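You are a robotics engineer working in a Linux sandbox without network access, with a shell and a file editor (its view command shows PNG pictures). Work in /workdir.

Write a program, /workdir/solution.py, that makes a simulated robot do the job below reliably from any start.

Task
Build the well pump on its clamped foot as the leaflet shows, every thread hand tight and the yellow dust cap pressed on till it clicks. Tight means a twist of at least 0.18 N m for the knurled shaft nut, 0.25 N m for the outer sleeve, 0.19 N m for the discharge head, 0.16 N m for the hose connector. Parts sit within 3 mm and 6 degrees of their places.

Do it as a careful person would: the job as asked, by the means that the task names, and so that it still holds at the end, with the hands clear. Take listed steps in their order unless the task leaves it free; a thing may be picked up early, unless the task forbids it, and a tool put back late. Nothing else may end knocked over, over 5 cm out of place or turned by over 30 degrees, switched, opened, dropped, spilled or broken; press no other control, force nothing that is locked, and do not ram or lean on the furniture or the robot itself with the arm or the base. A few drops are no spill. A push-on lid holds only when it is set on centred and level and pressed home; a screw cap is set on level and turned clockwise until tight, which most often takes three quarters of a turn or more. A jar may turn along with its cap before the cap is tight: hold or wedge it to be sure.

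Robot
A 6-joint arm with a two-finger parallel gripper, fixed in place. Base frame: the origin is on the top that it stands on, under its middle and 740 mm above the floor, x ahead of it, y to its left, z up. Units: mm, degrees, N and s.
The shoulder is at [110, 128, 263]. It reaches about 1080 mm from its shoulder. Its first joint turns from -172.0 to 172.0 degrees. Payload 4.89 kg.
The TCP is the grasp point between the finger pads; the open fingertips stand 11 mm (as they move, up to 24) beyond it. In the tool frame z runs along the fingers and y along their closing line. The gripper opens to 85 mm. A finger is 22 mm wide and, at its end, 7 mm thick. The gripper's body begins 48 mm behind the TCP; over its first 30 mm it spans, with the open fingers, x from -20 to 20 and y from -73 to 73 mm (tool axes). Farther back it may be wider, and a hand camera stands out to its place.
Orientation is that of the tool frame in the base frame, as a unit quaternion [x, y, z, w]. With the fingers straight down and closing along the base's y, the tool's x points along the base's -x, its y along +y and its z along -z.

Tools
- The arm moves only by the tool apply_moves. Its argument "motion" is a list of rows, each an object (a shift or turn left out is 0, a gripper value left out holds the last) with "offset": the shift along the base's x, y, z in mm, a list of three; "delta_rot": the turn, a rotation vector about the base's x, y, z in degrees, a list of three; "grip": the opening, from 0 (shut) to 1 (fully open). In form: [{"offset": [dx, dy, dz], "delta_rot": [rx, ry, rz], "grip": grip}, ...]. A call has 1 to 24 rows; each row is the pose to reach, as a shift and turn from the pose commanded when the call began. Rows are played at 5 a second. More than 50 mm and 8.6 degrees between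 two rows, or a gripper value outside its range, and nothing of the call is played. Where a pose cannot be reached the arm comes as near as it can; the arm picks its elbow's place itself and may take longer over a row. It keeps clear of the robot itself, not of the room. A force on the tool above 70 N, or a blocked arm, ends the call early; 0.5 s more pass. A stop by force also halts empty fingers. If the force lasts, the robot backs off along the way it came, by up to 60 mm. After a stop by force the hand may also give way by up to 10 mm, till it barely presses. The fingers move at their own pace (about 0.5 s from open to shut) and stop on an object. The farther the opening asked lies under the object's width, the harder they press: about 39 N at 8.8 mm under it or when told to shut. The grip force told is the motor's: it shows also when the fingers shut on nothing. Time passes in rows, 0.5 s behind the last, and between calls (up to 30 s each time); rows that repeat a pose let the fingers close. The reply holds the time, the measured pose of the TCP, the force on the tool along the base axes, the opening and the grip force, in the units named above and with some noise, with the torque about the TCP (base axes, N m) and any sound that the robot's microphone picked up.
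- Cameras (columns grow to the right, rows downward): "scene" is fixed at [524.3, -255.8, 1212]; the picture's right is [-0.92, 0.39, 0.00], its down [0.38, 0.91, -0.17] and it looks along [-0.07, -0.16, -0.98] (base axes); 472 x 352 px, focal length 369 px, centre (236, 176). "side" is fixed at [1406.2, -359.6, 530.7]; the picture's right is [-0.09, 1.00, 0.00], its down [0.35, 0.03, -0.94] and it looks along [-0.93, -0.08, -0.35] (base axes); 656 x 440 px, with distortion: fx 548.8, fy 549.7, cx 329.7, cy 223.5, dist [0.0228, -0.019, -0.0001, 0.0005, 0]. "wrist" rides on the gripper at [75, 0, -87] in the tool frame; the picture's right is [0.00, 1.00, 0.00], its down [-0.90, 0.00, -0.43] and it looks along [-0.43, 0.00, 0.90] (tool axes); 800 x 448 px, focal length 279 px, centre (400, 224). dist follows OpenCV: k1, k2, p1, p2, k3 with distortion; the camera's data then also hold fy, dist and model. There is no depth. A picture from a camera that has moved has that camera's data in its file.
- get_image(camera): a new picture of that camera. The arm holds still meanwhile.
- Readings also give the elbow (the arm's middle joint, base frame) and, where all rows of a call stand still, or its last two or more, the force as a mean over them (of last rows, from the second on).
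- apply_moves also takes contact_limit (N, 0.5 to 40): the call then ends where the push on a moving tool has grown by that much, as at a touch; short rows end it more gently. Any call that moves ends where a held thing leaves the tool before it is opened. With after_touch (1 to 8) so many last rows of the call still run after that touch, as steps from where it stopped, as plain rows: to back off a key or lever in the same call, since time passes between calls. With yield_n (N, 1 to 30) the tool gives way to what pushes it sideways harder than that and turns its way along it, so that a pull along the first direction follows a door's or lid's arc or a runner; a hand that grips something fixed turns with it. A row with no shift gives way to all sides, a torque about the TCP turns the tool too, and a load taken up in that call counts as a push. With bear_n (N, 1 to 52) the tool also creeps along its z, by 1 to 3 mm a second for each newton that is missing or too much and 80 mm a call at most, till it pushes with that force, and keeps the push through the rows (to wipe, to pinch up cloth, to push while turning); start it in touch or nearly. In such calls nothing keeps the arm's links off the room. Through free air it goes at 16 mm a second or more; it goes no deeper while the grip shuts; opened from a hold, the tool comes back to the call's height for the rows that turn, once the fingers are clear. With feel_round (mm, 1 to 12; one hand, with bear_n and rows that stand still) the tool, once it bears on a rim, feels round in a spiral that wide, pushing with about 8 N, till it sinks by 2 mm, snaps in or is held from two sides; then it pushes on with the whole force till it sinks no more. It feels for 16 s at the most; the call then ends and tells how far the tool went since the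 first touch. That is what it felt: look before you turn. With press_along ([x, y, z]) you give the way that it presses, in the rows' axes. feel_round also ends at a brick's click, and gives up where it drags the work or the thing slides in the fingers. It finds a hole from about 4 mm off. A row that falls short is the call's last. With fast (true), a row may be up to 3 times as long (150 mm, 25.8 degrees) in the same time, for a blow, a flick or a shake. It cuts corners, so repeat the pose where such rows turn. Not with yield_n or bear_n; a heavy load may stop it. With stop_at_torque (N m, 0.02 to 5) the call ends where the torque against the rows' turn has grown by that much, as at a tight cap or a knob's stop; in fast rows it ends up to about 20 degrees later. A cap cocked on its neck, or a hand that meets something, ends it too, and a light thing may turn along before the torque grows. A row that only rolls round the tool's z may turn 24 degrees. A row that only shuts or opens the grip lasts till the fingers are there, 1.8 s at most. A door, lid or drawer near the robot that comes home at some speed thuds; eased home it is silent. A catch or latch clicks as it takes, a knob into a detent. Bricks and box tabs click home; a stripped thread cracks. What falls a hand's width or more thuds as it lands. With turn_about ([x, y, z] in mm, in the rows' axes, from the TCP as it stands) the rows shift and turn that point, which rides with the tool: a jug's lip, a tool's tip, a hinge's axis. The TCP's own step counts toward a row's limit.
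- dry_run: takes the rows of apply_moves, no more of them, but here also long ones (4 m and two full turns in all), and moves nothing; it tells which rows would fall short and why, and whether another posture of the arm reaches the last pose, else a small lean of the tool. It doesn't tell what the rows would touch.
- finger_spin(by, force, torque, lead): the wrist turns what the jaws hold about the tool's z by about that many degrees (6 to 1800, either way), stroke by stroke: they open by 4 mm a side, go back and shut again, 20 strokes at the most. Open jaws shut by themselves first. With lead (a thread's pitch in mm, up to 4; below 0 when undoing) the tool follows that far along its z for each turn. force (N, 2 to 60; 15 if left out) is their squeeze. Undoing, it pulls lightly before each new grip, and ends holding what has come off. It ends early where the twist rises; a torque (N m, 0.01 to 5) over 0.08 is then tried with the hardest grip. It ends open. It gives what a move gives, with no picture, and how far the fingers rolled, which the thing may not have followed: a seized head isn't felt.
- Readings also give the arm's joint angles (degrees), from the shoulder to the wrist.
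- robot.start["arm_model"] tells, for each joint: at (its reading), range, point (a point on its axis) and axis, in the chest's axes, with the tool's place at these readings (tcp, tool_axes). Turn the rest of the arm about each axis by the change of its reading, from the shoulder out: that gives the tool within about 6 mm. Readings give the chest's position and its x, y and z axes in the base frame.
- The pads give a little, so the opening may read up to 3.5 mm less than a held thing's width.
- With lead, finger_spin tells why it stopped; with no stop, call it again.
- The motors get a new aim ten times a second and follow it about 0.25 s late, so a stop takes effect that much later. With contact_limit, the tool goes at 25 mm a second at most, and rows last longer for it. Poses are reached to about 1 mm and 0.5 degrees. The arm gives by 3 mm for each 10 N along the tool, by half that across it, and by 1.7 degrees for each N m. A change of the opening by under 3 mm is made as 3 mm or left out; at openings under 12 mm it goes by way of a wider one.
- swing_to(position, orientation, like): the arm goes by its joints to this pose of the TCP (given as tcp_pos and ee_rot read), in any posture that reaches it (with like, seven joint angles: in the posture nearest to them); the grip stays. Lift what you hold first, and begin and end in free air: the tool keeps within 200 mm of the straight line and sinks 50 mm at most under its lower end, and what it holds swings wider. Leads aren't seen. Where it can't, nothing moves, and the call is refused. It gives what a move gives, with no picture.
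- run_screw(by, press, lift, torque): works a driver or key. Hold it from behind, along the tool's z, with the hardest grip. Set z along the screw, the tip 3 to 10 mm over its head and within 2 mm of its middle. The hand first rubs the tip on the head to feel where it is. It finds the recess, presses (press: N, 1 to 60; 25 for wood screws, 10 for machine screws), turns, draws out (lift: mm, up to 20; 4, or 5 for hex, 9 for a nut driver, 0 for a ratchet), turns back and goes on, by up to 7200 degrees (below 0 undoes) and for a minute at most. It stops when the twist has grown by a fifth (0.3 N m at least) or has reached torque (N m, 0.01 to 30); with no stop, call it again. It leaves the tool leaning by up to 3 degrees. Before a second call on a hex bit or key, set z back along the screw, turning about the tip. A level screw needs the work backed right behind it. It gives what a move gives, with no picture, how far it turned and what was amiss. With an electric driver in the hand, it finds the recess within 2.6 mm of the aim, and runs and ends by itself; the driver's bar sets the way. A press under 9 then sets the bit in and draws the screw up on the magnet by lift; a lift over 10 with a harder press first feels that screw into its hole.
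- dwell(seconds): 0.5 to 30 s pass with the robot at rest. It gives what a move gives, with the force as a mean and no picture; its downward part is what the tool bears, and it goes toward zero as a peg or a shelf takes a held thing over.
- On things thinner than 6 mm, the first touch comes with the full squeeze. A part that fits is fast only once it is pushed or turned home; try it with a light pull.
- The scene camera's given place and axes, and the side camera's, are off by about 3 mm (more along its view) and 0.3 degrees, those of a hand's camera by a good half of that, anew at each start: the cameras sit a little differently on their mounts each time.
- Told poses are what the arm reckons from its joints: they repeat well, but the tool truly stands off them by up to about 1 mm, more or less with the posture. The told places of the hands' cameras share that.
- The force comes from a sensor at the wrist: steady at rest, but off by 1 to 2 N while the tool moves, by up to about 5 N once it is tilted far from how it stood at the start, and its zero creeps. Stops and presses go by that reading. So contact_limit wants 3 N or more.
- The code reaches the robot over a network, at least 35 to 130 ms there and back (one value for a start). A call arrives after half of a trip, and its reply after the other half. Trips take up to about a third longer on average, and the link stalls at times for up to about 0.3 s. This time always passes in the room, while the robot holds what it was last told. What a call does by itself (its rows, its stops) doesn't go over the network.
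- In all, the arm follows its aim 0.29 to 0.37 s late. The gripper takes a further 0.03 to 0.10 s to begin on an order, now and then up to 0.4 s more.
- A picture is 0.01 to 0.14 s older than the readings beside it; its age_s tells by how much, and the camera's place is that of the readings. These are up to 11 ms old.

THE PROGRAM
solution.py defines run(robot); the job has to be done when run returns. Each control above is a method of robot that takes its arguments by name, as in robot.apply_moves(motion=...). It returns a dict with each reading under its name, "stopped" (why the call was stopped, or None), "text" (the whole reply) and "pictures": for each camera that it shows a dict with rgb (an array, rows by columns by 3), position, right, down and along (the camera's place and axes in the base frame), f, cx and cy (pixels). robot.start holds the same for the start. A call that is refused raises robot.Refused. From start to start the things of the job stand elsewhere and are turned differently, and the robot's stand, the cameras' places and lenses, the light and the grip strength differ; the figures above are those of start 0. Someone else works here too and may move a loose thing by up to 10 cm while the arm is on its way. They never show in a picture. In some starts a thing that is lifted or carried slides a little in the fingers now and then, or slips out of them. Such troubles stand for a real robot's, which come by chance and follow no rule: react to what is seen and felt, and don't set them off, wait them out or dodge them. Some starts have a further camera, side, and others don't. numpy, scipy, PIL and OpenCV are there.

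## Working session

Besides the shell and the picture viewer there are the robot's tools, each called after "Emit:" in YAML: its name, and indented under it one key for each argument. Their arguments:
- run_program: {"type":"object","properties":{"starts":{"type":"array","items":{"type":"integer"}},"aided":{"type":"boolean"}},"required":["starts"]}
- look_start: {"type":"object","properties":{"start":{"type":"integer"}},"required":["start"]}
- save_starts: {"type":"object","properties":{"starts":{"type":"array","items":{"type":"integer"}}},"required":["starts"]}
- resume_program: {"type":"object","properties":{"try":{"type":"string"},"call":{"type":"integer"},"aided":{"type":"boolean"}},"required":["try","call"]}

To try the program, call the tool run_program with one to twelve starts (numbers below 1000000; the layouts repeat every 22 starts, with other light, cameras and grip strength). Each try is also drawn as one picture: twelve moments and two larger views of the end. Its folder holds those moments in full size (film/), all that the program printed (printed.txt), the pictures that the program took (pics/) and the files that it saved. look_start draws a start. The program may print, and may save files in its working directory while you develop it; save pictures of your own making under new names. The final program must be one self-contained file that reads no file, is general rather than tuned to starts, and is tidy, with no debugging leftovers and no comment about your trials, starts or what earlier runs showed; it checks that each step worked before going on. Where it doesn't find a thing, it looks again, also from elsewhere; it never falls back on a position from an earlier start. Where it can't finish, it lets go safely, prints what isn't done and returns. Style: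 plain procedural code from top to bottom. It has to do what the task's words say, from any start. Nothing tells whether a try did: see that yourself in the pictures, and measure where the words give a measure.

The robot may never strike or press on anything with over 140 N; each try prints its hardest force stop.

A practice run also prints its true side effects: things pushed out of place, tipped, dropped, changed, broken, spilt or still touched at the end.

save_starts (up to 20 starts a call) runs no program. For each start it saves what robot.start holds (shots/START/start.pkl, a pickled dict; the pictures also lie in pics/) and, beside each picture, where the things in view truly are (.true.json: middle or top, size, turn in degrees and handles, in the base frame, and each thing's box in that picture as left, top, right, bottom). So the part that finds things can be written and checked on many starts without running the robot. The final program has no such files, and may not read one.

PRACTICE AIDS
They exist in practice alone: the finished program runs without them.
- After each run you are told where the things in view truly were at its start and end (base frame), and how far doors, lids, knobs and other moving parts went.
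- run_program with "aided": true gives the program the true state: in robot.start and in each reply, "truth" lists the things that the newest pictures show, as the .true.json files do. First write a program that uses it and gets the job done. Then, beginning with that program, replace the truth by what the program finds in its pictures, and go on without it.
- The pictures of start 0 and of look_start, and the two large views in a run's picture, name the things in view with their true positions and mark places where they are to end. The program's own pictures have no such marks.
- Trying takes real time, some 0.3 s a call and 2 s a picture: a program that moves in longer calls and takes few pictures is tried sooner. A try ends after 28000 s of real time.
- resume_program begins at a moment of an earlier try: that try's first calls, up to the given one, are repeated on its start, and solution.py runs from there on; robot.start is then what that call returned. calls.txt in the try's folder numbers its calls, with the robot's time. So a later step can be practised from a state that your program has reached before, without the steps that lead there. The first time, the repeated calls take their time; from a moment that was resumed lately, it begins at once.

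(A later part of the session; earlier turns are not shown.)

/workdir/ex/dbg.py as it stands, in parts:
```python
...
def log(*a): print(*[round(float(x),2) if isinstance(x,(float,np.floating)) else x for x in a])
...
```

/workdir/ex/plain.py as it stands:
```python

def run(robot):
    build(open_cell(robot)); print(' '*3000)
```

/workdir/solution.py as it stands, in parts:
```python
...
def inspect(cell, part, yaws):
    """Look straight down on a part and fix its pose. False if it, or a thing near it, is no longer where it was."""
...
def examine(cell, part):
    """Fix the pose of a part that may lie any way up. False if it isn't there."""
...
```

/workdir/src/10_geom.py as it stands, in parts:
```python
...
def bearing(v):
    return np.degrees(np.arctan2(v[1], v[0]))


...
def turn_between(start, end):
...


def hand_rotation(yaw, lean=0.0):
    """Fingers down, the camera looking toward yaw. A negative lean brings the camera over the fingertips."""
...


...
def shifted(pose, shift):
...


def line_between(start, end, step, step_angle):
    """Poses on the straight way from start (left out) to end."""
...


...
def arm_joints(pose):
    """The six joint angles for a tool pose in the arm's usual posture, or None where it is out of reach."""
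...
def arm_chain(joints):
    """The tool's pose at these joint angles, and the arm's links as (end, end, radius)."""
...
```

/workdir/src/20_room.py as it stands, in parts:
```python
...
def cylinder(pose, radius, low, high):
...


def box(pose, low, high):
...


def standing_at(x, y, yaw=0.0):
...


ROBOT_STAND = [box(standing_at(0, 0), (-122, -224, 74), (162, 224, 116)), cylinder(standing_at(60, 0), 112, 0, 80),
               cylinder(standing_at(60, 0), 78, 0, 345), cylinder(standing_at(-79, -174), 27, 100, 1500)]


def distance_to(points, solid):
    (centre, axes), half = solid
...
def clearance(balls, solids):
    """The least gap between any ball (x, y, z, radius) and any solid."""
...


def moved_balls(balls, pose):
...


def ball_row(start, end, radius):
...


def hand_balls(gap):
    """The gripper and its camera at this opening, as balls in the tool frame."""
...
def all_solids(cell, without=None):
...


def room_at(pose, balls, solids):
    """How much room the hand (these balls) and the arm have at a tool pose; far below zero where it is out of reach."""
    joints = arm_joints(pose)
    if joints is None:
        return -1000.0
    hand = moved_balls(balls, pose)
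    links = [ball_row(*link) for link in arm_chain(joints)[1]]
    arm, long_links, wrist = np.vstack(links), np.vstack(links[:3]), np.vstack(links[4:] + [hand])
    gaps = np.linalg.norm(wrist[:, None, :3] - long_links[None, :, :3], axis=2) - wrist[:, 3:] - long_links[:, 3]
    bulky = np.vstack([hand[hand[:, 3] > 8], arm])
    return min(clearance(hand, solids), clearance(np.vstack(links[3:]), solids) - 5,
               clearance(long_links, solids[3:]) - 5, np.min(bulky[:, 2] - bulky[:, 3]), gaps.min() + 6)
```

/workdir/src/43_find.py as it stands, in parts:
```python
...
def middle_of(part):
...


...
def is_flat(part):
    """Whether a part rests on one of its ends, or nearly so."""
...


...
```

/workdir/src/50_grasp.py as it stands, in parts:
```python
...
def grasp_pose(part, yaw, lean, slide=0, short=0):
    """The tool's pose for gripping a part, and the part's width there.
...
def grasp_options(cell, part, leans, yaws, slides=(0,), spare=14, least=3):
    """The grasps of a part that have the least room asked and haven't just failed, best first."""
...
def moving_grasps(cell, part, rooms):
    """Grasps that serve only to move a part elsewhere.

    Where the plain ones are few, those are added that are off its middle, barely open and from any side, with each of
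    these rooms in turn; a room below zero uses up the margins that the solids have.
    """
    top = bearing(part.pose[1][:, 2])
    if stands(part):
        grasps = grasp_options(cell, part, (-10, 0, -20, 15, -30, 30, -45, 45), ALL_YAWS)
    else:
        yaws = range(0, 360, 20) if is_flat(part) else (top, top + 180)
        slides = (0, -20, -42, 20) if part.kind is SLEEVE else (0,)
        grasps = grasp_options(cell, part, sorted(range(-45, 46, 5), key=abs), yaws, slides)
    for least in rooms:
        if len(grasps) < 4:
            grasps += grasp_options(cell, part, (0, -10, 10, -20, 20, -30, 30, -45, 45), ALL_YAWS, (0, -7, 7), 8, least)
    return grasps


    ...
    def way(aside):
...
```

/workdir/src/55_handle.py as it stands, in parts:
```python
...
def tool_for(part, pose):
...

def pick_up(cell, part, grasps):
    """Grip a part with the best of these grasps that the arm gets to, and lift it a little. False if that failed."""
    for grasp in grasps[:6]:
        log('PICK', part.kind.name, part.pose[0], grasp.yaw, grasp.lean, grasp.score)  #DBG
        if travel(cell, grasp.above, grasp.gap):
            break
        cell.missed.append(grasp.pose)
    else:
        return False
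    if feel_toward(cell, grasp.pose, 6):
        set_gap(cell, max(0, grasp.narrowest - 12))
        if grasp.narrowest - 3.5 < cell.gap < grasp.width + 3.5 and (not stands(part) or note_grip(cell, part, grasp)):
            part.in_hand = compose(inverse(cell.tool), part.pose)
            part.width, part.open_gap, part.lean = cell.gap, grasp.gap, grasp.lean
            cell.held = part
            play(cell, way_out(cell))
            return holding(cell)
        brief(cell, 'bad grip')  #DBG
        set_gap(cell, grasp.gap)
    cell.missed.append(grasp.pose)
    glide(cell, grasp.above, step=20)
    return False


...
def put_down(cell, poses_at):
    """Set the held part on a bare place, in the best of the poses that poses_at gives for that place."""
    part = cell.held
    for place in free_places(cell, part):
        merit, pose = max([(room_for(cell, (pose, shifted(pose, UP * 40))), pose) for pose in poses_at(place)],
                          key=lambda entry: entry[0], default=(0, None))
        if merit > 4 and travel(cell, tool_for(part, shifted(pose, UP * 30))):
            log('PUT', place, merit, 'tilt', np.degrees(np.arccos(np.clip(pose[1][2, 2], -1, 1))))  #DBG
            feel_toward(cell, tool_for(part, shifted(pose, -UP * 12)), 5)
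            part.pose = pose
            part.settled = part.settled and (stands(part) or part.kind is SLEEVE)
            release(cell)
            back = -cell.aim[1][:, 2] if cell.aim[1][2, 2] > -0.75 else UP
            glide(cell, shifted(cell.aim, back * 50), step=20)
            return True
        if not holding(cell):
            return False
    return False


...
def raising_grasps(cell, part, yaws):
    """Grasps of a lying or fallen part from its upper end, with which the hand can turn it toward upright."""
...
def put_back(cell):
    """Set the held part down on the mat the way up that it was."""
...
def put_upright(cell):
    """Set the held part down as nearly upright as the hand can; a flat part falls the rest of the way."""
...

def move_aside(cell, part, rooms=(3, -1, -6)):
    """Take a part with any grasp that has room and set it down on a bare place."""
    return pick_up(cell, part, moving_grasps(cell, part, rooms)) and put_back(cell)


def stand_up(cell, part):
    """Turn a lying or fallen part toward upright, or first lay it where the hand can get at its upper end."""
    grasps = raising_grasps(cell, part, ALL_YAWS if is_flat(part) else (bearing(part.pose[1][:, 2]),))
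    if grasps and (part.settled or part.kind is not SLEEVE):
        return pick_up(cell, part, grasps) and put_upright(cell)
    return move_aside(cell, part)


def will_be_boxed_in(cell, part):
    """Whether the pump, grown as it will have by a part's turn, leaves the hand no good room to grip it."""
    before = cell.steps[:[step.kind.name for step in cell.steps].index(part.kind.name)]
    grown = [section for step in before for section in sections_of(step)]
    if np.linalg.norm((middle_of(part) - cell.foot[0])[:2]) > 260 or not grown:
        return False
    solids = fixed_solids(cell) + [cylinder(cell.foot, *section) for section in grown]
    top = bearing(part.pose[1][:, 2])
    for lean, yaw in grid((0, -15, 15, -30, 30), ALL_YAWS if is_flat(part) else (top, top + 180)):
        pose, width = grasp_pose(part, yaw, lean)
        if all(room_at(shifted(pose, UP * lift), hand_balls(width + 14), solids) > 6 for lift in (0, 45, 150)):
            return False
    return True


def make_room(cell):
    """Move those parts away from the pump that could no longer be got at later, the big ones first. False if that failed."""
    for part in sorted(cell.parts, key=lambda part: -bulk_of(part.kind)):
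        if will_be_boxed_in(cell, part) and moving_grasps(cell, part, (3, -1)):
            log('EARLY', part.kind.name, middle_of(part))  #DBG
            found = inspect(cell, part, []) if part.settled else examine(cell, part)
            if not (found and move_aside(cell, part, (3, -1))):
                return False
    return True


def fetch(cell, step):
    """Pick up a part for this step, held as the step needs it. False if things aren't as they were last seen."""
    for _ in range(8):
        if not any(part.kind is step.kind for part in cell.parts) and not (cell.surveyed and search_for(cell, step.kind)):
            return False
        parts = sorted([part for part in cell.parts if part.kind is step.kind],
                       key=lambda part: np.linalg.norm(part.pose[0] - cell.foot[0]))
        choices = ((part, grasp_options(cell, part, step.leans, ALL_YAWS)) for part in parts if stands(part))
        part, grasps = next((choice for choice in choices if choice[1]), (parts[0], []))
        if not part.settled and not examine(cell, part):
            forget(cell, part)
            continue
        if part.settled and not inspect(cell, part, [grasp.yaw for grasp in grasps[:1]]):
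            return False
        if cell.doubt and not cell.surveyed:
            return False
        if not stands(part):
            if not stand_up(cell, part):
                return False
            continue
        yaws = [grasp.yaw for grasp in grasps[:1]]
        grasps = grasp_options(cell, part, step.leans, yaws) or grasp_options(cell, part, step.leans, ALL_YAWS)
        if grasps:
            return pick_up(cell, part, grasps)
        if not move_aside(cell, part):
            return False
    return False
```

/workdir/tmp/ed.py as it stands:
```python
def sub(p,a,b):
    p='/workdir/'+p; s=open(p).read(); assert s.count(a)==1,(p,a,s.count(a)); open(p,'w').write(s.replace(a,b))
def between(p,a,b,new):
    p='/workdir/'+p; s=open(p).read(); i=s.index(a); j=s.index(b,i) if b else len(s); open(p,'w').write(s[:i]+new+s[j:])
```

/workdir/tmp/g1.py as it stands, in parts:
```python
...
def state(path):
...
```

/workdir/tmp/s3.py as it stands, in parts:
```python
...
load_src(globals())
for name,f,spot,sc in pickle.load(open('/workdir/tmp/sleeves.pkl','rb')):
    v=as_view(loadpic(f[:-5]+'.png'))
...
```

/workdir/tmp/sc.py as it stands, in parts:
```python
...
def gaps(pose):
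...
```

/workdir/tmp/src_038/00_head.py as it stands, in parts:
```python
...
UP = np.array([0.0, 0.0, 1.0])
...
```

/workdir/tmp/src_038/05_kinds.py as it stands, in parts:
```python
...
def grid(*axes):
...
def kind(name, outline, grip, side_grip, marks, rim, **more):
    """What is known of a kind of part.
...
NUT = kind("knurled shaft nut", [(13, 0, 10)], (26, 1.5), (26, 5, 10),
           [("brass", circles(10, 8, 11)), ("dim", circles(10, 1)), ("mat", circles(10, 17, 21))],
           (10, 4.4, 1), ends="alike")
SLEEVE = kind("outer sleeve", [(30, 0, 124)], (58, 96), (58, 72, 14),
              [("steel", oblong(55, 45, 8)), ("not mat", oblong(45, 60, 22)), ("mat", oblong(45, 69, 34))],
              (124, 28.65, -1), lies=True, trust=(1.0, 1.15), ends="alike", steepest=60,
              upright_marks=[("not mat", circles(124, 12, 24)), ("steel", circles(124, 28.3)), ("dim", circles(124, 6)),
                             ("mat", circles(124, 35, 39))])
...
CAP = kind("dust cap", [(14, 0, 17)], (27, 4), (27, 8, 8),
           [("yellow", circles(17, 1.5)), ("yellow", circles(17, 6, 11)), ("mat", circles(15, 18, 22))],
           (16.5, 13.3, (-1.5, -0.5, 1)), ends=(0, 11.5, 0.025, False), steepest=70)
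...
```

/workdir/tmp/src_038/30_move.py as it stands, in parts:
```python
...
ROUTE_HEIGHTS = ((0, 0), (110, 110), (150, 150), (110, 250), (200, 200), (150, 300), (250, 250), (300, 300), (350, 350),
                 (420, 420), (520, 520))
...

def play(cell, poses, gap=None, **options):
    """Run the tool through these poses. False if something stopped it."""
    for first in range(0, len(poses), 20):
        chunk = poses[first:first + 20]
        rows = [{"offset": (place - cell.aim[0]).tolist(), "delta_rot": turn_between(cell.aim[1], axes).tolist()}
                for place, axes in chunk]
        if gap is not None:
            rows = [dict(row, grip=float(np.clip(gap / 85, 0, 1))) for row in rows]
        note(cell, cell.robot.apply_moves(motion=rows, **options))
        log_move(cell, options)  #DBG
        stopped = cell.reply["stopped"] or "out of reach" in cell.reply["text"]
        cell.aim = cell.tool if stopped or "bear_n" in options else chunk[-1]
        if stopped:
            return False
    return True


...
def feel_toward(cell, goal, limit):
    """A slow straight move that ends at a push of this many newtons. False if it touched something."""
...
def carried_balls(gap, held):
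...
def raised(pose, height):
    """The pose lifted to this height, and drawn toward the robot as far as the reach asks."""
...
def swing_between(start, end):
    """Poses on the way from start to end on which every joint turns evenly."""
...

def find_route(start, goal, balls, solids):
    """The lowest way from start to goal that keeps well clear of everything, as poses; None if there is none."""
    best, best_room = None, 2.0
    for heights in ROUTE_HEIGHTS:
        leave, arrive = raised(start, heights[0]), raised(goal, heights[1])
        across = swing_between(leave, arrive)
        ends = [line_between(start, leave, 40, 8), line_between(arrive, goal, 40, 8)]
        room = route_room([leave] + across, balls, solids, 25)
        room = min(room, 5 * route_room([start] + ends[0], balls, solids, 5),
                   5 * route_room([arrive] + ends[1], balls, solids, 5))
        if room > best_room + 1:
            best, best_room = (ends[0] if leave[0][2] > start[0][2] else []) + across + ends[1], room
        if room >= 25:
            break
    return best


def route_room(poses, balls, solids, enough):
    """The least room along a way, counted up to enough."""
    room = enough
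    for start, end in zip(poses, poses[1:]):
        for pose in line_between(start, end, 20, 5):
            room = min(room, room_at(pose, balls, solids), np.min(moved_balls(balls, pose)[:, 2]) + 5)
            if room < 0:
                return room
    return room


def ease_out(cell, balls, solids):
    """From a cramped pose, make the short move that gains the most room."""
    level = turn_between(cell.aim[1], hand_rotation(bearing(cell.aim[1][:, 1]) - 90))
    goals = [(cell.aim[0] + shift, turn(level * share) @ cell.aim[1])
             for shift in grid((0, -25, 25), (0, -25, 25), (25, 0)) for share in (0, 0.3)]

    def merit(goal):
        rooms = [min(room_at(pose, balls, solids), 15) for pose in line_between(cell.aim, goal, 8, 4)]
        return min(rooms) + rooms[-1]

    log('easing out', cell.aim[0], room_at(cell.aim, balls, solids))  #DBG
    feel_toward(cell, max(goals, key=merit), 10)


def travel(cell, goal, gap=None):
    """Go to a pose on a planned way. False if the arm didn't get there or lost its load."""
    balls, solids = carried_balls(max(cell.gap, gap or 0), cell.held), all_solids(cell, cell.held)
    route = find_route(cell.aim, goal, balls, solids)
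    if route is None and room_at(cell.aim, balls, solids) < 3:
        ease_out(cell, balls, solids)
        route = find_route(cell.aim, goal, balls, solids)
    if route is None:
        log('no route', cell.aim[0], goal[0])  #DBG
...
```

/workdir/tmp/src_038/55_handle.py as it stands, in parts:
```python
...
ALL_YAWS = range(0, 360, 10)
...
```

```bash
cd /workdir && cp -r src tmp/src_039 && cat > tmp/e40.py <<'E'
import sys; sys.path.insert(0,'/workdir/tmp')
from ed import *
sub('20_room.py','''               cylinder(standing_at(60, 0), 78, 0, 345), cylinder(standing_at(-79, -174), 27, 100, 1500)]
''','''               cylinder(standing_at(60, 0), 78, 0, 345), cylinder(standing_at(-79, -174), 27, 100, 1500)]
MAST_GUARD = box(standing_at(0, 0), (-140, -224, 0), (-98, -150, 1500))
MAST_BERTHS = (129, 50, 91)  # how far the arm's control keeps the elbow, the forearm and the wrist from the camera's mast
''')
sub('20_room.py','''    return min(clearance(hand, solids), clearance(np.vstack(links[3:]), solids) - 5,
               clearance(long_links, solids[3:]) - 5, np.min(bulky[:, 2] - bulky[:, 3]), gaps.min() + 6)
''','''    mast = min(distance_to(link[:, :3], MAST_GUARD).min() - berth for link, berth in zip(links[1:], MAST_BERTHS))
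    return min(clearance(hand, solids), clearance(np.vstack(links[3:]), solids) - 5, mast,
               clearance(long_links, solids[len(ROBOT_STAND):]) - 5, np.min(bulky[:, 2] - bulky[:, 3]), gaps.min() + 6)
''')
sub('30_move.py','''def play(cell, poses, gap=None, **options):
    """Run the tool through these poses. False if something stopped it."""
    for first in range(0, len(poses), 20):
        chunk = poses[first:first + 20]
        rows = [{"offset": (place - cell.aim[0]).tolist(), "delta_rot": turn_between(cell.aim[1], axes).tolist()}
                for place, axes in chunk]
''','''def rows_for(cell, poses):
    return [{"offset": (place - cell.aim[0]).tolist(), "delta_rot": turn_between(cell.aim[1], axes).tolist()}
            for place, axes in poses]


def in_reach(cell, poses):
    """Whether the arm's control would let the tool run through these poses."""
    some = [poses[round(k)] for k in np.linspace(0, len(poses) - 1, min(24, len(poses)))]
    text = cell.robot.dry_run(motion=rows_for(cell, some))["text"]
    if "would fall short" in text: log('dry', poses[-1][0], text[:150])  #DBG
    return "would fall short" not in text


def play(cell, poses, gap=None, **options):
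    """Run the tool through these poses. False if something stopped it."""
    for first in range(0, len(poses), 20):
        chunk = poses[first:first + 20]
        rows = rows_for(cell, chunk)
''')
between('30_move.py','def find_route(','def route_room(','''def find_route(cell, goal, balls, solids, then):
    """The lowest way to goal that keeps well clear of everything and can go on to the poses in then; None if there is none."""
    start, best, best_room = cell.aim, None, 2.0
    for heights in ROUTE_HEIGHTS:
        leave, arrive = raised(start, heights[0]), raised(goal, heights[1])
        across = swing_between(leave, arrive)
        ends = [line_between(start, leave, 40, 8), line_between(arrive, goal, 40, 8)]
        route = (ends[0] if leave[0][2] > start[0][2] else []) + across + ends[1]
        room = route_room([leave] + across, balls, solids, 25)
        room = min(room, 5 * route_room([start] + ends[0], balls, solids, 5),
                   5 * route_room([arrive] + ends[1], balls, solids, 5))
        if room > best_room + 1 and in_reach(cell, route + then):
            best, best_room = route, room
        if best_room >= 24:
            break
    return best


''')
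sub('30_move.py','''    feel_toward(cell, max(goals, key=merit), 10)


def travel(cell, goal, gap=None):
    """Go to a pose on a planned way. False if the arm didn't get there or lost its load."""
    balls, solids = carried_balls(max(cell.gap, gap or 0), cell.held), all_solids(cell, cell.held)
    route = find_route(cell.aim, goal, balls, solids)
    if route is None and room_at(cell.aim, balls, solids) < 3:
        ease_out(cell, balls, solids)
        route = find_route(cell.aim, goal, balls, solids)
''','''    for goal in sorted(goals, key=merit, reverse=True):
        if in_reach(cell, [goal]):
            feel_toward(cell, goal, 10)
            return


def travel(cell, goal, gap=None, then=()):
    """Go to a pose on a planned way. False if the arm didn't get there or lost its load."""
    balls, solids = carried_balls(max(cell.gap, gap or 0), cell.held), all_solids(cell, cell.held)
    route = find_route(cell, goal, balls, solids, list(then))
    if route is None and room_at(cell.aim, balls, solids) < 8:
        ease_out(cell, balls, solids)
        route = find_route(cell, goal, balls, solids, list(then))
''')
between('55_handle.py','def pick_up(','    if feel_toward(cell, grasp.pose, 6):','''def approach(cell, grasps):
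    """Bring the open hand over the best of these grasps that the arm gets to, and give that grasp; None if there is none."""
    for grasp in grasps[:10]:
        log('PICK', grasp.pose[0], grasp.yaw, grasp.lean, grasp.score)  #DBG
        if travel(cell, grasp.above, grasp.gap, [grasp.pose]):
            return grasp
        cell.missed.append(grasp.pose)
    return None


def pick_up(cell, part, grasp):
    """From over a grasp, grip the part and lift it a little. False if that failed."""
    if grasp is None:
        return False
    log('  picking', part.kind.name, part.pose[0])  #DBG
''')
sub('55_handle.py','''        if merit > 4 and travel(cell, tool_for(part, shifted(pose, UP * 30))):''','''        if merit > 4 and travel(cell, tool_for(part, shifted(pose, UP * 30)), then=[tool_for(part, pose)]):''')
sub('55_handle.py','return pick_up(cell, part, moving_grasps(cell, part, rooms)) and put_back(cell)','return pick_up(cell, part, approach(cell, moving_grasps(cell, part, rooms))) and put_back(cell)')
sub('55_handle.py','''    grasps = raising_grasps(cell, part, ALL_YAWS if is_flat(part) else (bearing(part.pose[1][:, 2]),))
    if grasps and (part.settled or part.kind is not SLEEVE):
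        return pick_up(cell, part, grasps) and put_upright(cell)
    return move_aside(cell, part)''','''    yaws = ALL_YAWS if is_flat(part) else (bearing(part.pose[1][:, 2]),)
    grasp = approach(cell, raising_grasps(cell, part, yaws)) if part.settled or part.kind is not SLEEVE else None
    if grasp is None:
        return move_aside(cell, part)
    return pick_up(cell, part, grasp) and put_upright(cell)''')
sub('55_handle.py','''        grasps = grasp_options(cell, part, step.leans, yaws) or grasp_options(cell, part, step.leans, ALL_YAWS)
        if grasps:
            return pick_up(cell, part, grasps)
''','''        grasp = (approach(cell, grasp_options(cell, part, step.leans, yaws))
                 or approach(cell, grasp_options(cell, part, step.leans, ALL_YAWS)))
        if grasp is not None:
            return pick_up(cell, part, grasp)
''')
E
python3 tmp/e40.py && grep -n "pick_up\|find_route" src/*.py && ls runs/038_start100 runs/039_start128 | head -60; cat tmp/g3.py
```

```text
from g1 import *
import time
for d in ('runs/038_start100',):
  for k in (1,2,5,9,12,13):
    cell=state(d+'/state%02d.pkl'%k); t=time.time()
    if k<12: cell.parts=[p for p in cell.parts if p.kind is not SLEEVE]
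    B=[(p.kind.name,middle_of(p).round(),[(g.yaw,g.lean,round(g.score)) for g in moving_grasps(cell,p,(3,-1))][:3]) for p in cell.parts if will_be_boxed_in(cell,p)]
    print(d,k,B,round(time.time()-t,1))Traceback (most recent call last):
  File "/workdir/tmp/e40.py", line 3, in <module>
    sub('20_room.py','''               cylinder(standing_at(60, 0), 78, 0, 345), cylinder(standing_at(-79, -174), 27, 100, 1500)]
    ~~~^^^^^^^^^^^^^^^^^^^^^^^^^^^^^^^^^^^^^^^^^^^^^^^^^^^^^^^^^^^^^^^^^^^^^^^^^^^^^^^^^^^^^^^^^^^^^^^^^^^^^^^^^^^^^^^^^^^^^^^^^^
    ''','''               cylinder(standing_at(60, 0), 78, 0, 345), cylinder(standing_at(-79, -174), 27, 100, 1500)]
    ^^^^^^^^^^^^^^^^^^^^^^^^^^^^^^^^^^^^^^^^^^^^^^^^^^^^^^^^^^^^^^^^^^^^^^^^^^^^^^^^^^^^^^^^^^^^^^^^^^^^^^^^^^^^^^^^
    MAST_GUARD = box(standing_at(0, 0), (-140, -224, 0), (-98, -150, 1500))
    ^^^^^^^^^^^^^^^^^^^^^^^^^^^^^^^^^^^^^^^^^^^^^^^^^^^^^^^^^^^^^^^^^^^^^^^
    MAST_BERTHS = (129, 50, 91)  # how far the arm's control keeps the elbow, the forearm and the wrist from the camera's mast
    ^^^^^^^^^^^^^^^^^^^^^^^^^^^^^^^^^^^^^^^^^^^^^^^^^^^^^^^^^^^^^^^^^^^^^^^^^^^^^^^^^^^^^^^^^^^^^^^^^^^^^^^^^^^^^^^^^^^^^^^^^^
    ''')
    ^^^^
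  File "/workdir/tmp/ed.py", line 2, in sub
    p='/workdir/'+p; s=open(p).read(); assert s.count(a)==1,(p,a,s.count(a)); open(p,'w').write(s.replace(a,b))
                       ~~~~^^^
FileNotFoundError: [Errno 2] No such file or directory: '/workdir/20_room.py'
```

```bash
cd /workdir && sed -i -E "s/(sub|between)\('([0-9])/\1('src\/\2/" tmp/e40.py && python3 tmp/e40.py && grep -n "pick_up\|find_route" src/*.py; cat > tmp/g5.py <<'E'
from g1 import *
import time
B=pickle.load(open('tmp/bound.pkl','rb'))
r=np.array([room_at(arm_chain(j)[0],hand_balls(60),ROBOT_STAND) for j in B]); print(np.percentile(r,[0,2,10,50,90,98,100]).round(1))
for d,ks in (('runs/038_start100',(1,2,5,9,12,13,16)),('runs/039_start128',(1,5,11))):
  for k in ks:
    cell=state(d+'/state%02d.pkl'%k); t=time.time(); cell.missed=[]
    if k<12 and '100' in d: cell.parts=[p for p in cell.parts if p.kind is not SLEEVE]
    B=[(p.kind.name,middle_of(p).round(),will_be_boxed_in(cell,p),[(int(g.yaw),int(g.lean),round(g.score)) for g in moving_grasps(cell,p,(3,-1))][:4],[(int(g.yaw),round(g.score)) for g in grasp_options(cell,p,(0,),ALL_YAWS)][:3]) for p in cell.parts if will_be_boxed_in(cell,p) or p.kind is (NUT if '128' in d else CAP)]
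    print(d,k,B,round(time.time()-t,1))
E
python3 tmp/g5.py
```

```text
src/30_move.py:93:def find_route(cell, goal, balls, solids, then):
src/30_move.py:142:    route = find_route(cell, goal, balls, solids, list(then))
src/30_move.py:145:        route = find_route(cell, goal, balls, solids, list(then))
src/55_handle.py:26:def pick_up(cell, part, grasp):
src/55_handle.py:153:    return pick_up(cell, part, approach(cell, moving_grasps(cell, part, rooms))) and put_back(cell)
src/55_handle.py:162:    return pick_up(cell, part, grasp) and put_upright(cell)
src/55_handle.py:215:            return pick_up(cell, part, grasp)
[-35.2 -13.   -4.4   0.1   1.6   4.8  30.8]
runs/038_start100 1 [('hose connector', array([   2., -540.,   16.]), True, [(282, -40, -5), (282, -45, -6), (102, 40, -8), (102, 45, -10)], []), ('dust cap', array([  36., -370.,    8.]), True, [(190, 20, -8), (10, -20, -9)], [])] 8.1
runs/038_start100 2 [('hose connector', array([   2., -540.,   16.]), True, [(282, -40, -5), (282, -45, -6), (102, 40, -8), (102, 45, -10)], []), ('dust cap', array([  36., -374.,    8.]), True, [], [])] 8.4
runs/038_start100 5 [('hose connector', array([   2., -540.,   16.]), True, [(282, -40, -5), (282, -45, -6), (102, 40, -8), (102, 45, -10)], []), ('dust cap', array([  36., -374.,    8.]), True, [], [])] 8.2
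runs/038_start100 9 [('hose connector', array([   2., -540.,   16.]), True, [(282, -40, -5), (282, -45, -6), (102, 40, -8), (102, 45, -10)], []), ('dust cap', array([  36., -374.,    8.]), True, [], [])] 8.3
runs/038_start100 12 [('hose connector', array([   2., -540.,   16.]), True, [(282, -40, -5), (282, -45, -6), (102, 40, -8), (102, 45, -10)], []), ('dust cap', array([  36., -374.,    8.]), True, [], [])] 8.1
runs/038_start100 13 [('hose connector', array([   2., -540.,   16.]), True, [(282, -40, -5), (282, -45, -6), (102, 40, -8), (102, 45, -10)], []), ('dust cap', array([  36., -374.,    8.]), True, [], [])] 8.1
runs/038_start100 16 [('dust cap', array([  36., -374.,    8.]), False, [], [])] 6.3
runs/039_start128 1 [('knurled shaft nut', array([  89., -291.,    5.]), False, [(300, -20, 16), (310, -20, 16), (320, -20, 15), (330, -20, 15)], [])] 1.7
runs/039_start128 5 [('knurled shaft nut', array([  89., -291.,    5.]), False, [(300, -20, 16), (310, -20, 16), (320, -20, 15), (330, -20, 15)], [])] 1.9
runs/039_start128 11 [('knurled shaft nut', array([  90., -292.,    5.]), False, [(300, -20, 16), (310, -20, 16), (320, -20, 15), (330, -20, 15)], [])] 1.8
```

```bash
cd /workdir && cat > tmp/g6.py <<'E'
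from g1 import *
def rooms(pose,balls,solids):
    joints = arm_joints(pose)
    hand = moved_balls(balls, pose)
    links = [ball_row(*link) for link in arm_chain(joints)[1]]
    f=lambda b,S,o=0:(round(float(clearance(b,S))),int(np.argmin([clearance(b,[s]) for s in S]))+o)
    mast=[round(distance_to(link[:, :3], MAST_GUARD).min() - berth) for link, berth in zip(links[1:], MAST_BERTHS)]
    return dict(hand=f(hand,solids),wr=f(np.vstack(links[3:]),solids),long=f(np.vstack(links[:3]),solids[4:],4),mast=mast,j=joints.round())
cell=state('runs/038_start100/state01.pkl'); cell.parts=[p for p in cell.parts if p.kind is not SLEEVE]
p=[p for p in cell.parts if p.kind is CAP][0]; p.pose=standing_at(37.2,-370.2); cell.missed=[]
for pump in (cell.pump[:4],cell.pump):
    cell.pump=pump
    S=all_solids(cell,p); print([(k,s[0][0].round(),s[1].round()) for k,s in enumerate(S[:13]) if k>3])
    for lean in range(-60,61,10):
        out=[]
        for yaw in range(0,360,5):
            pose,w=grasp_pose(p,yaw,lean,0,0); b=hand_balls(w+8)
            out.append((round(min(room_at(pose,b,S),max(room_at(shifted(pose,UP*45),b,S),room_at(shifted(pose,-pose[1][:,2]*45),b,S)))),lean,yaw,pose))
        out.sort(key=lambda o:-o[0])
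        print([o[:3] for o in out[:4]],rooms(out[0][3],b,S))
E
python3 tmp/g6.py
```

```text
[(4, array([-244., -688.,  115.]), array([219.,  54., 156.])), (5, array([-382., -672.,  225.]), array([1200.,   85.,  225.])), (6, array([  99., -410.,    5.]), array([62., 47.,  5.])), (7, array([  99., -410.,   12.]), array([54., 14., 12.])), (8, array([  99., -410.,   11.]), array([36., 11.])), (9, array([  99., -410.,   28.]), array([26., 28.])), (10, array([  99., -410.,   68.]), array([ 6., 68.])), (11, array([  99., -410.,   76.]), array([ 4., 76.])), (12, array([ 270., -335.,    4.]), array([27.,  4.]))]
[(-15, -60, 265), (-17, -60, 300), (-18, -60, 270), (-21, -60, 295)] {'hand': (-14, 9), 'wr': (33, 30), 'long': (71, 4), 'mast': [-15, 46, 185], 'j': array([-107.,   46.,  100.,   87.,  101.,   -6.])}
[(-16, -50, 0), (-16, -50, 5), (-16, -50, 290), (-16, -50, 295)] {'hand': (-16, 9), 'wr': (25, 10), 'long': (85, 11), 'mast': [82, 142, 105], 'j': array([-84.,  40., 138., 172., 140., -81.])}
[(-10, -40, 35), (-10, -40, 40), (-12, -40, 5), (-13, -40, 30)] {'hand': (-10, 9), 'wr': (2, 0), 'long': (180, 11), 'mast': [57, 89, 52], 'j': array([ -95.,   52.,  152.,  231.,  120., -137.])}
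[(-5, -30, 45), (-7, -30, 40), (-9, -30, 10), (-9, -30, 35)] {'hand': (-5, 6), 'wr': (25, 3), 'long': (201, 5), 'mast': [-2, 49, 27], 'j': array([-104.,   45.,  155.,  227.,  105., -153.])}
[(-3, -20, 5), (-3, -20, 10), (-5, -20, 15), (-5, -20, 290)] {'hand': (0, 9), 'wr': (2, 11), 'long': (166, 11), 'mast': [10, 62, 21], 'j': array([-101.,   28.,  146.,  180.,  109., -107.])}
[(-7, -10, 0), (-7, -10, 5), (-7, -10, 345), (-7, -10, 350)] {'hand': (1, 6), 'wr': (10, 11), 'long': (188, 5), 'mast': [-6, 34, -7], 'j': array([-108.,   25.,  145.,  173.,  100., -108.])}
[(-36, 0, 0), (-36, 0, 5), (-36, 0, 10), (-36, 0, 15)] {'hand': (2, 6), 'wr': (-14, 3), 'long': (159, 5), 'mast': [-23, 5, -36], 'j': array([-115.,   23.,  145.,  168.,   90., -115.])}
[(-7, 10, 155), (-7, 10, 160), (-7, 10, 165), (-7, 10, 170)] {'hand': (-7, 10), 'wr': (4, 11), 'long': (181, 11), 'mast': [-4, 34, -7], 'j': array([-107.,   24.,  142.,  165.,  100.,   98.])}
[(-3, 20, 185), (-3, 20, 190), (-5, 20, 110), (-5, 20, 195)] {'hand': (0, 9), 'wr': (2, 11), 'long': (166, 11), 'mast': [10, 62, 21], 'j': array([-101.,   28.,  146.,  180.,  109.,   73.])}
[(-5, 30, 225), (-7, 30, 220), (-9, 30, 105), (-9, 30, 190)] {'hand': (-5, 6), 'wr': (25, 3), 'long': (201, 5), 'mast': [-2, 49, 27], 'j': array([-104.,   45.,  155.,  227.,  105.,   27.])}
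[(-10, 40, 215), (-10, 40, 220), (-12, 40, 185), (-13, 40, 110)] {'hand': (-10, 9), 'wr': (2, 0), 'long': (180, 11), 'mast': [57, 89, 52], 'j': array([-95.,  52., 152., 231., 120.,  43.])}
[(-16, 50, 110), (-16, 50, 115), (-16, 50, 180), (-16, 50, 185)] {'hand': (-16, 9), 'wr': (31, 10), 'long': (117, 11), 'mast': [12, 71, 161], 'j': array([-99.,  39., 110., 103., 112., 160.])}
[(-17, 60, 120), (-21, 60, 115), (-21, 60, 125), (-22, 60, 130)] {'hand': (-17, 9), 'wr': (29, 9), 'long': (90, 11), 'mast': [40, 101, 200], 'j': array([-95.,  44., 106.,  95., 120., 161.])}
[(4, array([-244., -688.,  115.]), array([219.,  54., 156.])), (5, array([-382., -672.,  225.]), array([1200.,   85.,  225.])), (6, array([  99., -410.,    5.]), array([62., 47.,  5.])), (7, array([  99., -410.,   12.]), array([54., 14., 12.])), (8, array([  99., -410.,   11.]), array([36., 11.])), (9, array([  99., -410.,   28.]), array([26., 28.])), (10, array([  99., -410.,   68.]), array([ 6., 68.])), (11, array([  99., -410.,   76.]), array([ 4., 76.])), (12, array([  99., -410.,   33.]), array([29., 11.]))]
[(-15, -60, 265), (-17, -60, 300), (-18, -60, 270), (-21, -60, 295)] {'hand': (-15, 12), 'wr': (33, 31), 'long': (71, 4), 'mast': [-15, 46, 185], 'j': array([-107.,   46.,  100.,   87.,  101.,   -6.])}
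[(-16, -50, 0), (-16, -50, 5), (-16, -50, 290), (-16, -50, 295)] {'hand': (-16, 9), 'wr': (25, 10), 'long': (85, 11), 'mast': [82, 142, 105], 'j': array([-84.,  40., 138., 172., 140., -81.])}
[(-10, -40, 35), (-10, -40, 40), (-12, -40, 5), (-13, -40, 30)] {'hand': (-10, 9), 'wr': (2, 0), 'long': (180, 11), 'mast': [57, 89, 52], 'j': array([ -95.,   52.,  152.,  231.,  120., -137.])}
[(-5, -30, 45), (-7, -30, 40), (-9, -30, 10), (-9, -30, 35)] {'hand': (-5, 6), 'wr': (25, 3), 'long': (201, 5), 'mast': [-2, 49, 27], 'j': array([-104.,   45.,  155.,  227.,  105., -153.])}
[(-3, -20, 5), (-3, -20, 10), (-5, -20, 15), (-5, -20, 290)] {'hand': (0, 9), 'wr': (2, 11), 'long': (166, 11), 'mast': [10, 62, 21], 'j': array([-101.,   28.,  146.,  180.,  109., -107.])}
[(-7, -10, 0), (-7, -10, 5), (-7, -10, 345), (-7, -10, 350)] {'hand': (1, 6), 'wr': (10, 11), 'long': (188, 5), 'mast': [-6, 34, -7], 'j': array([-108.,   25.,  145.,  173.,  100., -108.])}
[(-36, 0, 0), (-36, 0, 5), (-36, 0, 10), (-36, 0, 15)] {'hand': (2, 6), 'wr': (-14, 3), 'long': (159, 5), 'mast': [-23, 5, -36], 'j': array([-115.,   23.,  145.,  168.,   90., -115.])}
[(-7, 10, 155), (-7, 10, 160), (-7, 10, 165), (-7, 10, 170)] {'hand': (-7, 10), 'wr': (4, 11), 'long': (181, 11), 'mast': [-4, 34, -7], 'j': array([-107.,   24.,  142.,  165.,  100.,   98.])}
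[(-3, 20, 185), (-3, 20, 190), (-5, 20, 110), (-5, 20, 195)] {'hand': (0, 9), 'wr': (2, 11), 'long': (166, 11), 'mast': [10, 62, 21], 'j': array([-101.,   28.,  146.,  180.,  109.,   73.])}
[(-5, 30, 225), (-7, 30, 220), (-9, 30, 105), (-9, 30, 190)] {'hand': (-5, 6), 'wr': (25, 3), 'long': (201, 5), 'mast': [-2, 49, 27], 'j': array([-104.,   45.,  155.,  227.,  105.,   27.])}
[(-10, 40, 215), (-10, 40, 220), (-12, 40, 185), (-13, 40, 110)] {'hand': (-10, 9), 'wr': (2, 0), 'long': (180, 11), 'mast': [57, 89, 52], 'j': array([-95.,  52., 152., 231., 120.,  43.])}
[(-16, 50, 110), (-16, 50, 115), (-16, 50, 180), (-16, 50, 185)] {'hand': (-16, 9), 'wr': (31, 10), 'long': (117, 11), 'mast': [12, 71, 161], 'j': array([-99.,  39., 110., 103., 112., 160.])}
[(-17, 60, 120), (-21, 60, 115), (-21, 60, 125), (-22, 60, 130)] {'hand': (-17, 9), 'wr': (29, 9), 'long': (90, 11), 'mast': [40, 101, 200], 'j': array([-95.,  44., 106.,  95., 120., 161.])}
```

```bash
cd /workdir && cat > tmp/e41.py <<'E'
import sys; sys.path.insert(0,'/workdir/tmp')
from ed import *
sub('src/50_grasp.py','''            grasps += grasp_options(cell, part, (0, -10, 10, -20, 20, -30, 30, -45, 45), ALL_YAWS, (0, -7, 7), 8, least)''',
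'''            leans = (0, -10, 10, -15, 15, -20, 20, -30, 30, -45, 45)
            grasps += grasp_options(cell, part, leans, ALL_YAWS, (0, -7, 7), 8, least)''')
sub('src/55_handle.py','grid((0, -15, 15, -30, 30), ALL_YAWS','grid((0, -15, 15, -30, 30, -45, 45), ALL_YAWS')
E
python3 tmp/e41.py; cat > tmp/g7.py <<'E'
from g1 import *
import lk
cell=state('runs/038_start100/state01.pkl'); cell.parts=[p for p in cell.parts if p.kind is not SLEEVE]
p=[p for p in cell.parts if p.kind is CAP][0]; cell.missed=[]
cell.robot=SimpleNamespace(dry_run=lambda motion:{'text':''})
cell.aim=(np.array([150.,-400,300]),hand_rotation(0,-25))
for xy in ((37.2,-370.2),(36,-374),(35,-369)):
    p.pose=standing_at(*xy)
    G=moving_grasps(cell,p,(3,-1))
    print(xy,[(int(g.yaw),int(g.lean),round(g.score,1),find_route(cell,g.above,hand_balls(g.gap),all_solids(cell),[]) is not None) for g in G[:6]])
print([q.kind.name for q in cell.parts if will_be_boxed_in(cell,q)])
E
python3 tmp/g7.py
```

```text
(37.2, -370.2) [(190, 15, np.float64(-7.6), True), (190, 20, np.float64(-8.2), True), (10, -15, np.float64(-8.9), True), (10, -20, np.float64(-9.4), True)]
(36, -374) []
(35, -369) [(190, 20, np.float64(-7.6), True), (180, 15, np.float64(-7.7), True), (0, -15, np.float64(-8.5), True), (10, -20, np.float64(-8.9), True)]
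['hose connector', 'dust cap']
```

```bash
cd /workdir && cat > tmp/e42.py <<'E'
import sys; sys.path.insert(0,'/workdir/tmp')
from ed import *
between('src/55_handle.py','        if will_be_boxed_in(cell, part) and moving_grasps','def fetch(','''        if will_be_boxed_in(cell, part) and moving_grasps(cell, part, (-6,)):
            log('EARLY', part.kind.name, middle_of(part))  #DBG
            if not (inspect(cell, part, []) if part.settled else examine(cell, part)):
                return False
            grasp = approach(cell, moving_grasps(cell, part, (3, -1)))
            if grasp is not None and not (pick_up(cell, part, grasp) and put_back(cell)):
                return False
    return True


''')
sub('src/55_handle.py','''def move_aside(cell, part, rooms=(3, -1, -6)):''','''def move_aside(cell, part):''')
sub('src/55_handle.py','''approach(cell, moving_grasps(cell, part, rooms))) and''','''approach(cell, moving_grasps(cell, part, (3, -1, -6)))) and''')
E
python3 tmp/e42.py; sed -n '/^def make_room/,/^def fetch/p' src/55_handle.py; ./mk < ex/plain.py; python3 -c "import ast;ast.parse(open('solution.py').read())"; cat sm pr
```

```text
def make_room(cell):
    """Move those parts away from the pump that could no longer be got at later, the big ones first. False if that failed."""
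    for part in sorted(cell.parts, key=lambda part: -bulk_of(part.kind)):
        if will_be_boxed_in(cell, part) and moving_grasps(cell, part, (-6,)):
            log('EARLY', part.kind.name, middle_of(part))  #DBG
            if not (inspect(cell, part, []) if part.settled else examine(cell, part)):
                return False
            grasp = approach(cell, moving_grasps(cell, part, (3, -1)))
            if grasp is not None and not (pick_up(cell, part, grasp) and put_back(cell)):
                return False
    return True


def fetch(cell, step):
#!/bin/bash
# summary of a batch: sm 039
for d in runs/$1_start*; do f=$d/printed.txt
echo "${d#runs/}: retries $(grep -c RETRY $f) lost $(grep LOST $f | awk '{printf $NF" "}') early $(grep EARLY $f | awk '{printf $3" "}') | $(grep -E 'Stopped|built|Error' $f | cut -c1-70)"; done
#!/bin/bash
# print a run's log, shortened: pr 029_start1 [width]
cat runs/$1/printed.txt | sed -e "s/{'bear_n': 8, 'feel_round'.*//; s/it sank and bears again, or is held from two sides/SANK/; s/the tool went since the first touch/went/; s/{'contact_limit': \([0-9]*\)}/L\1/; s/the twist at the wrist rose to the torque asked for/TWIST/" | grep -v '^ *$' | cut -c1-${2:-150}
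```

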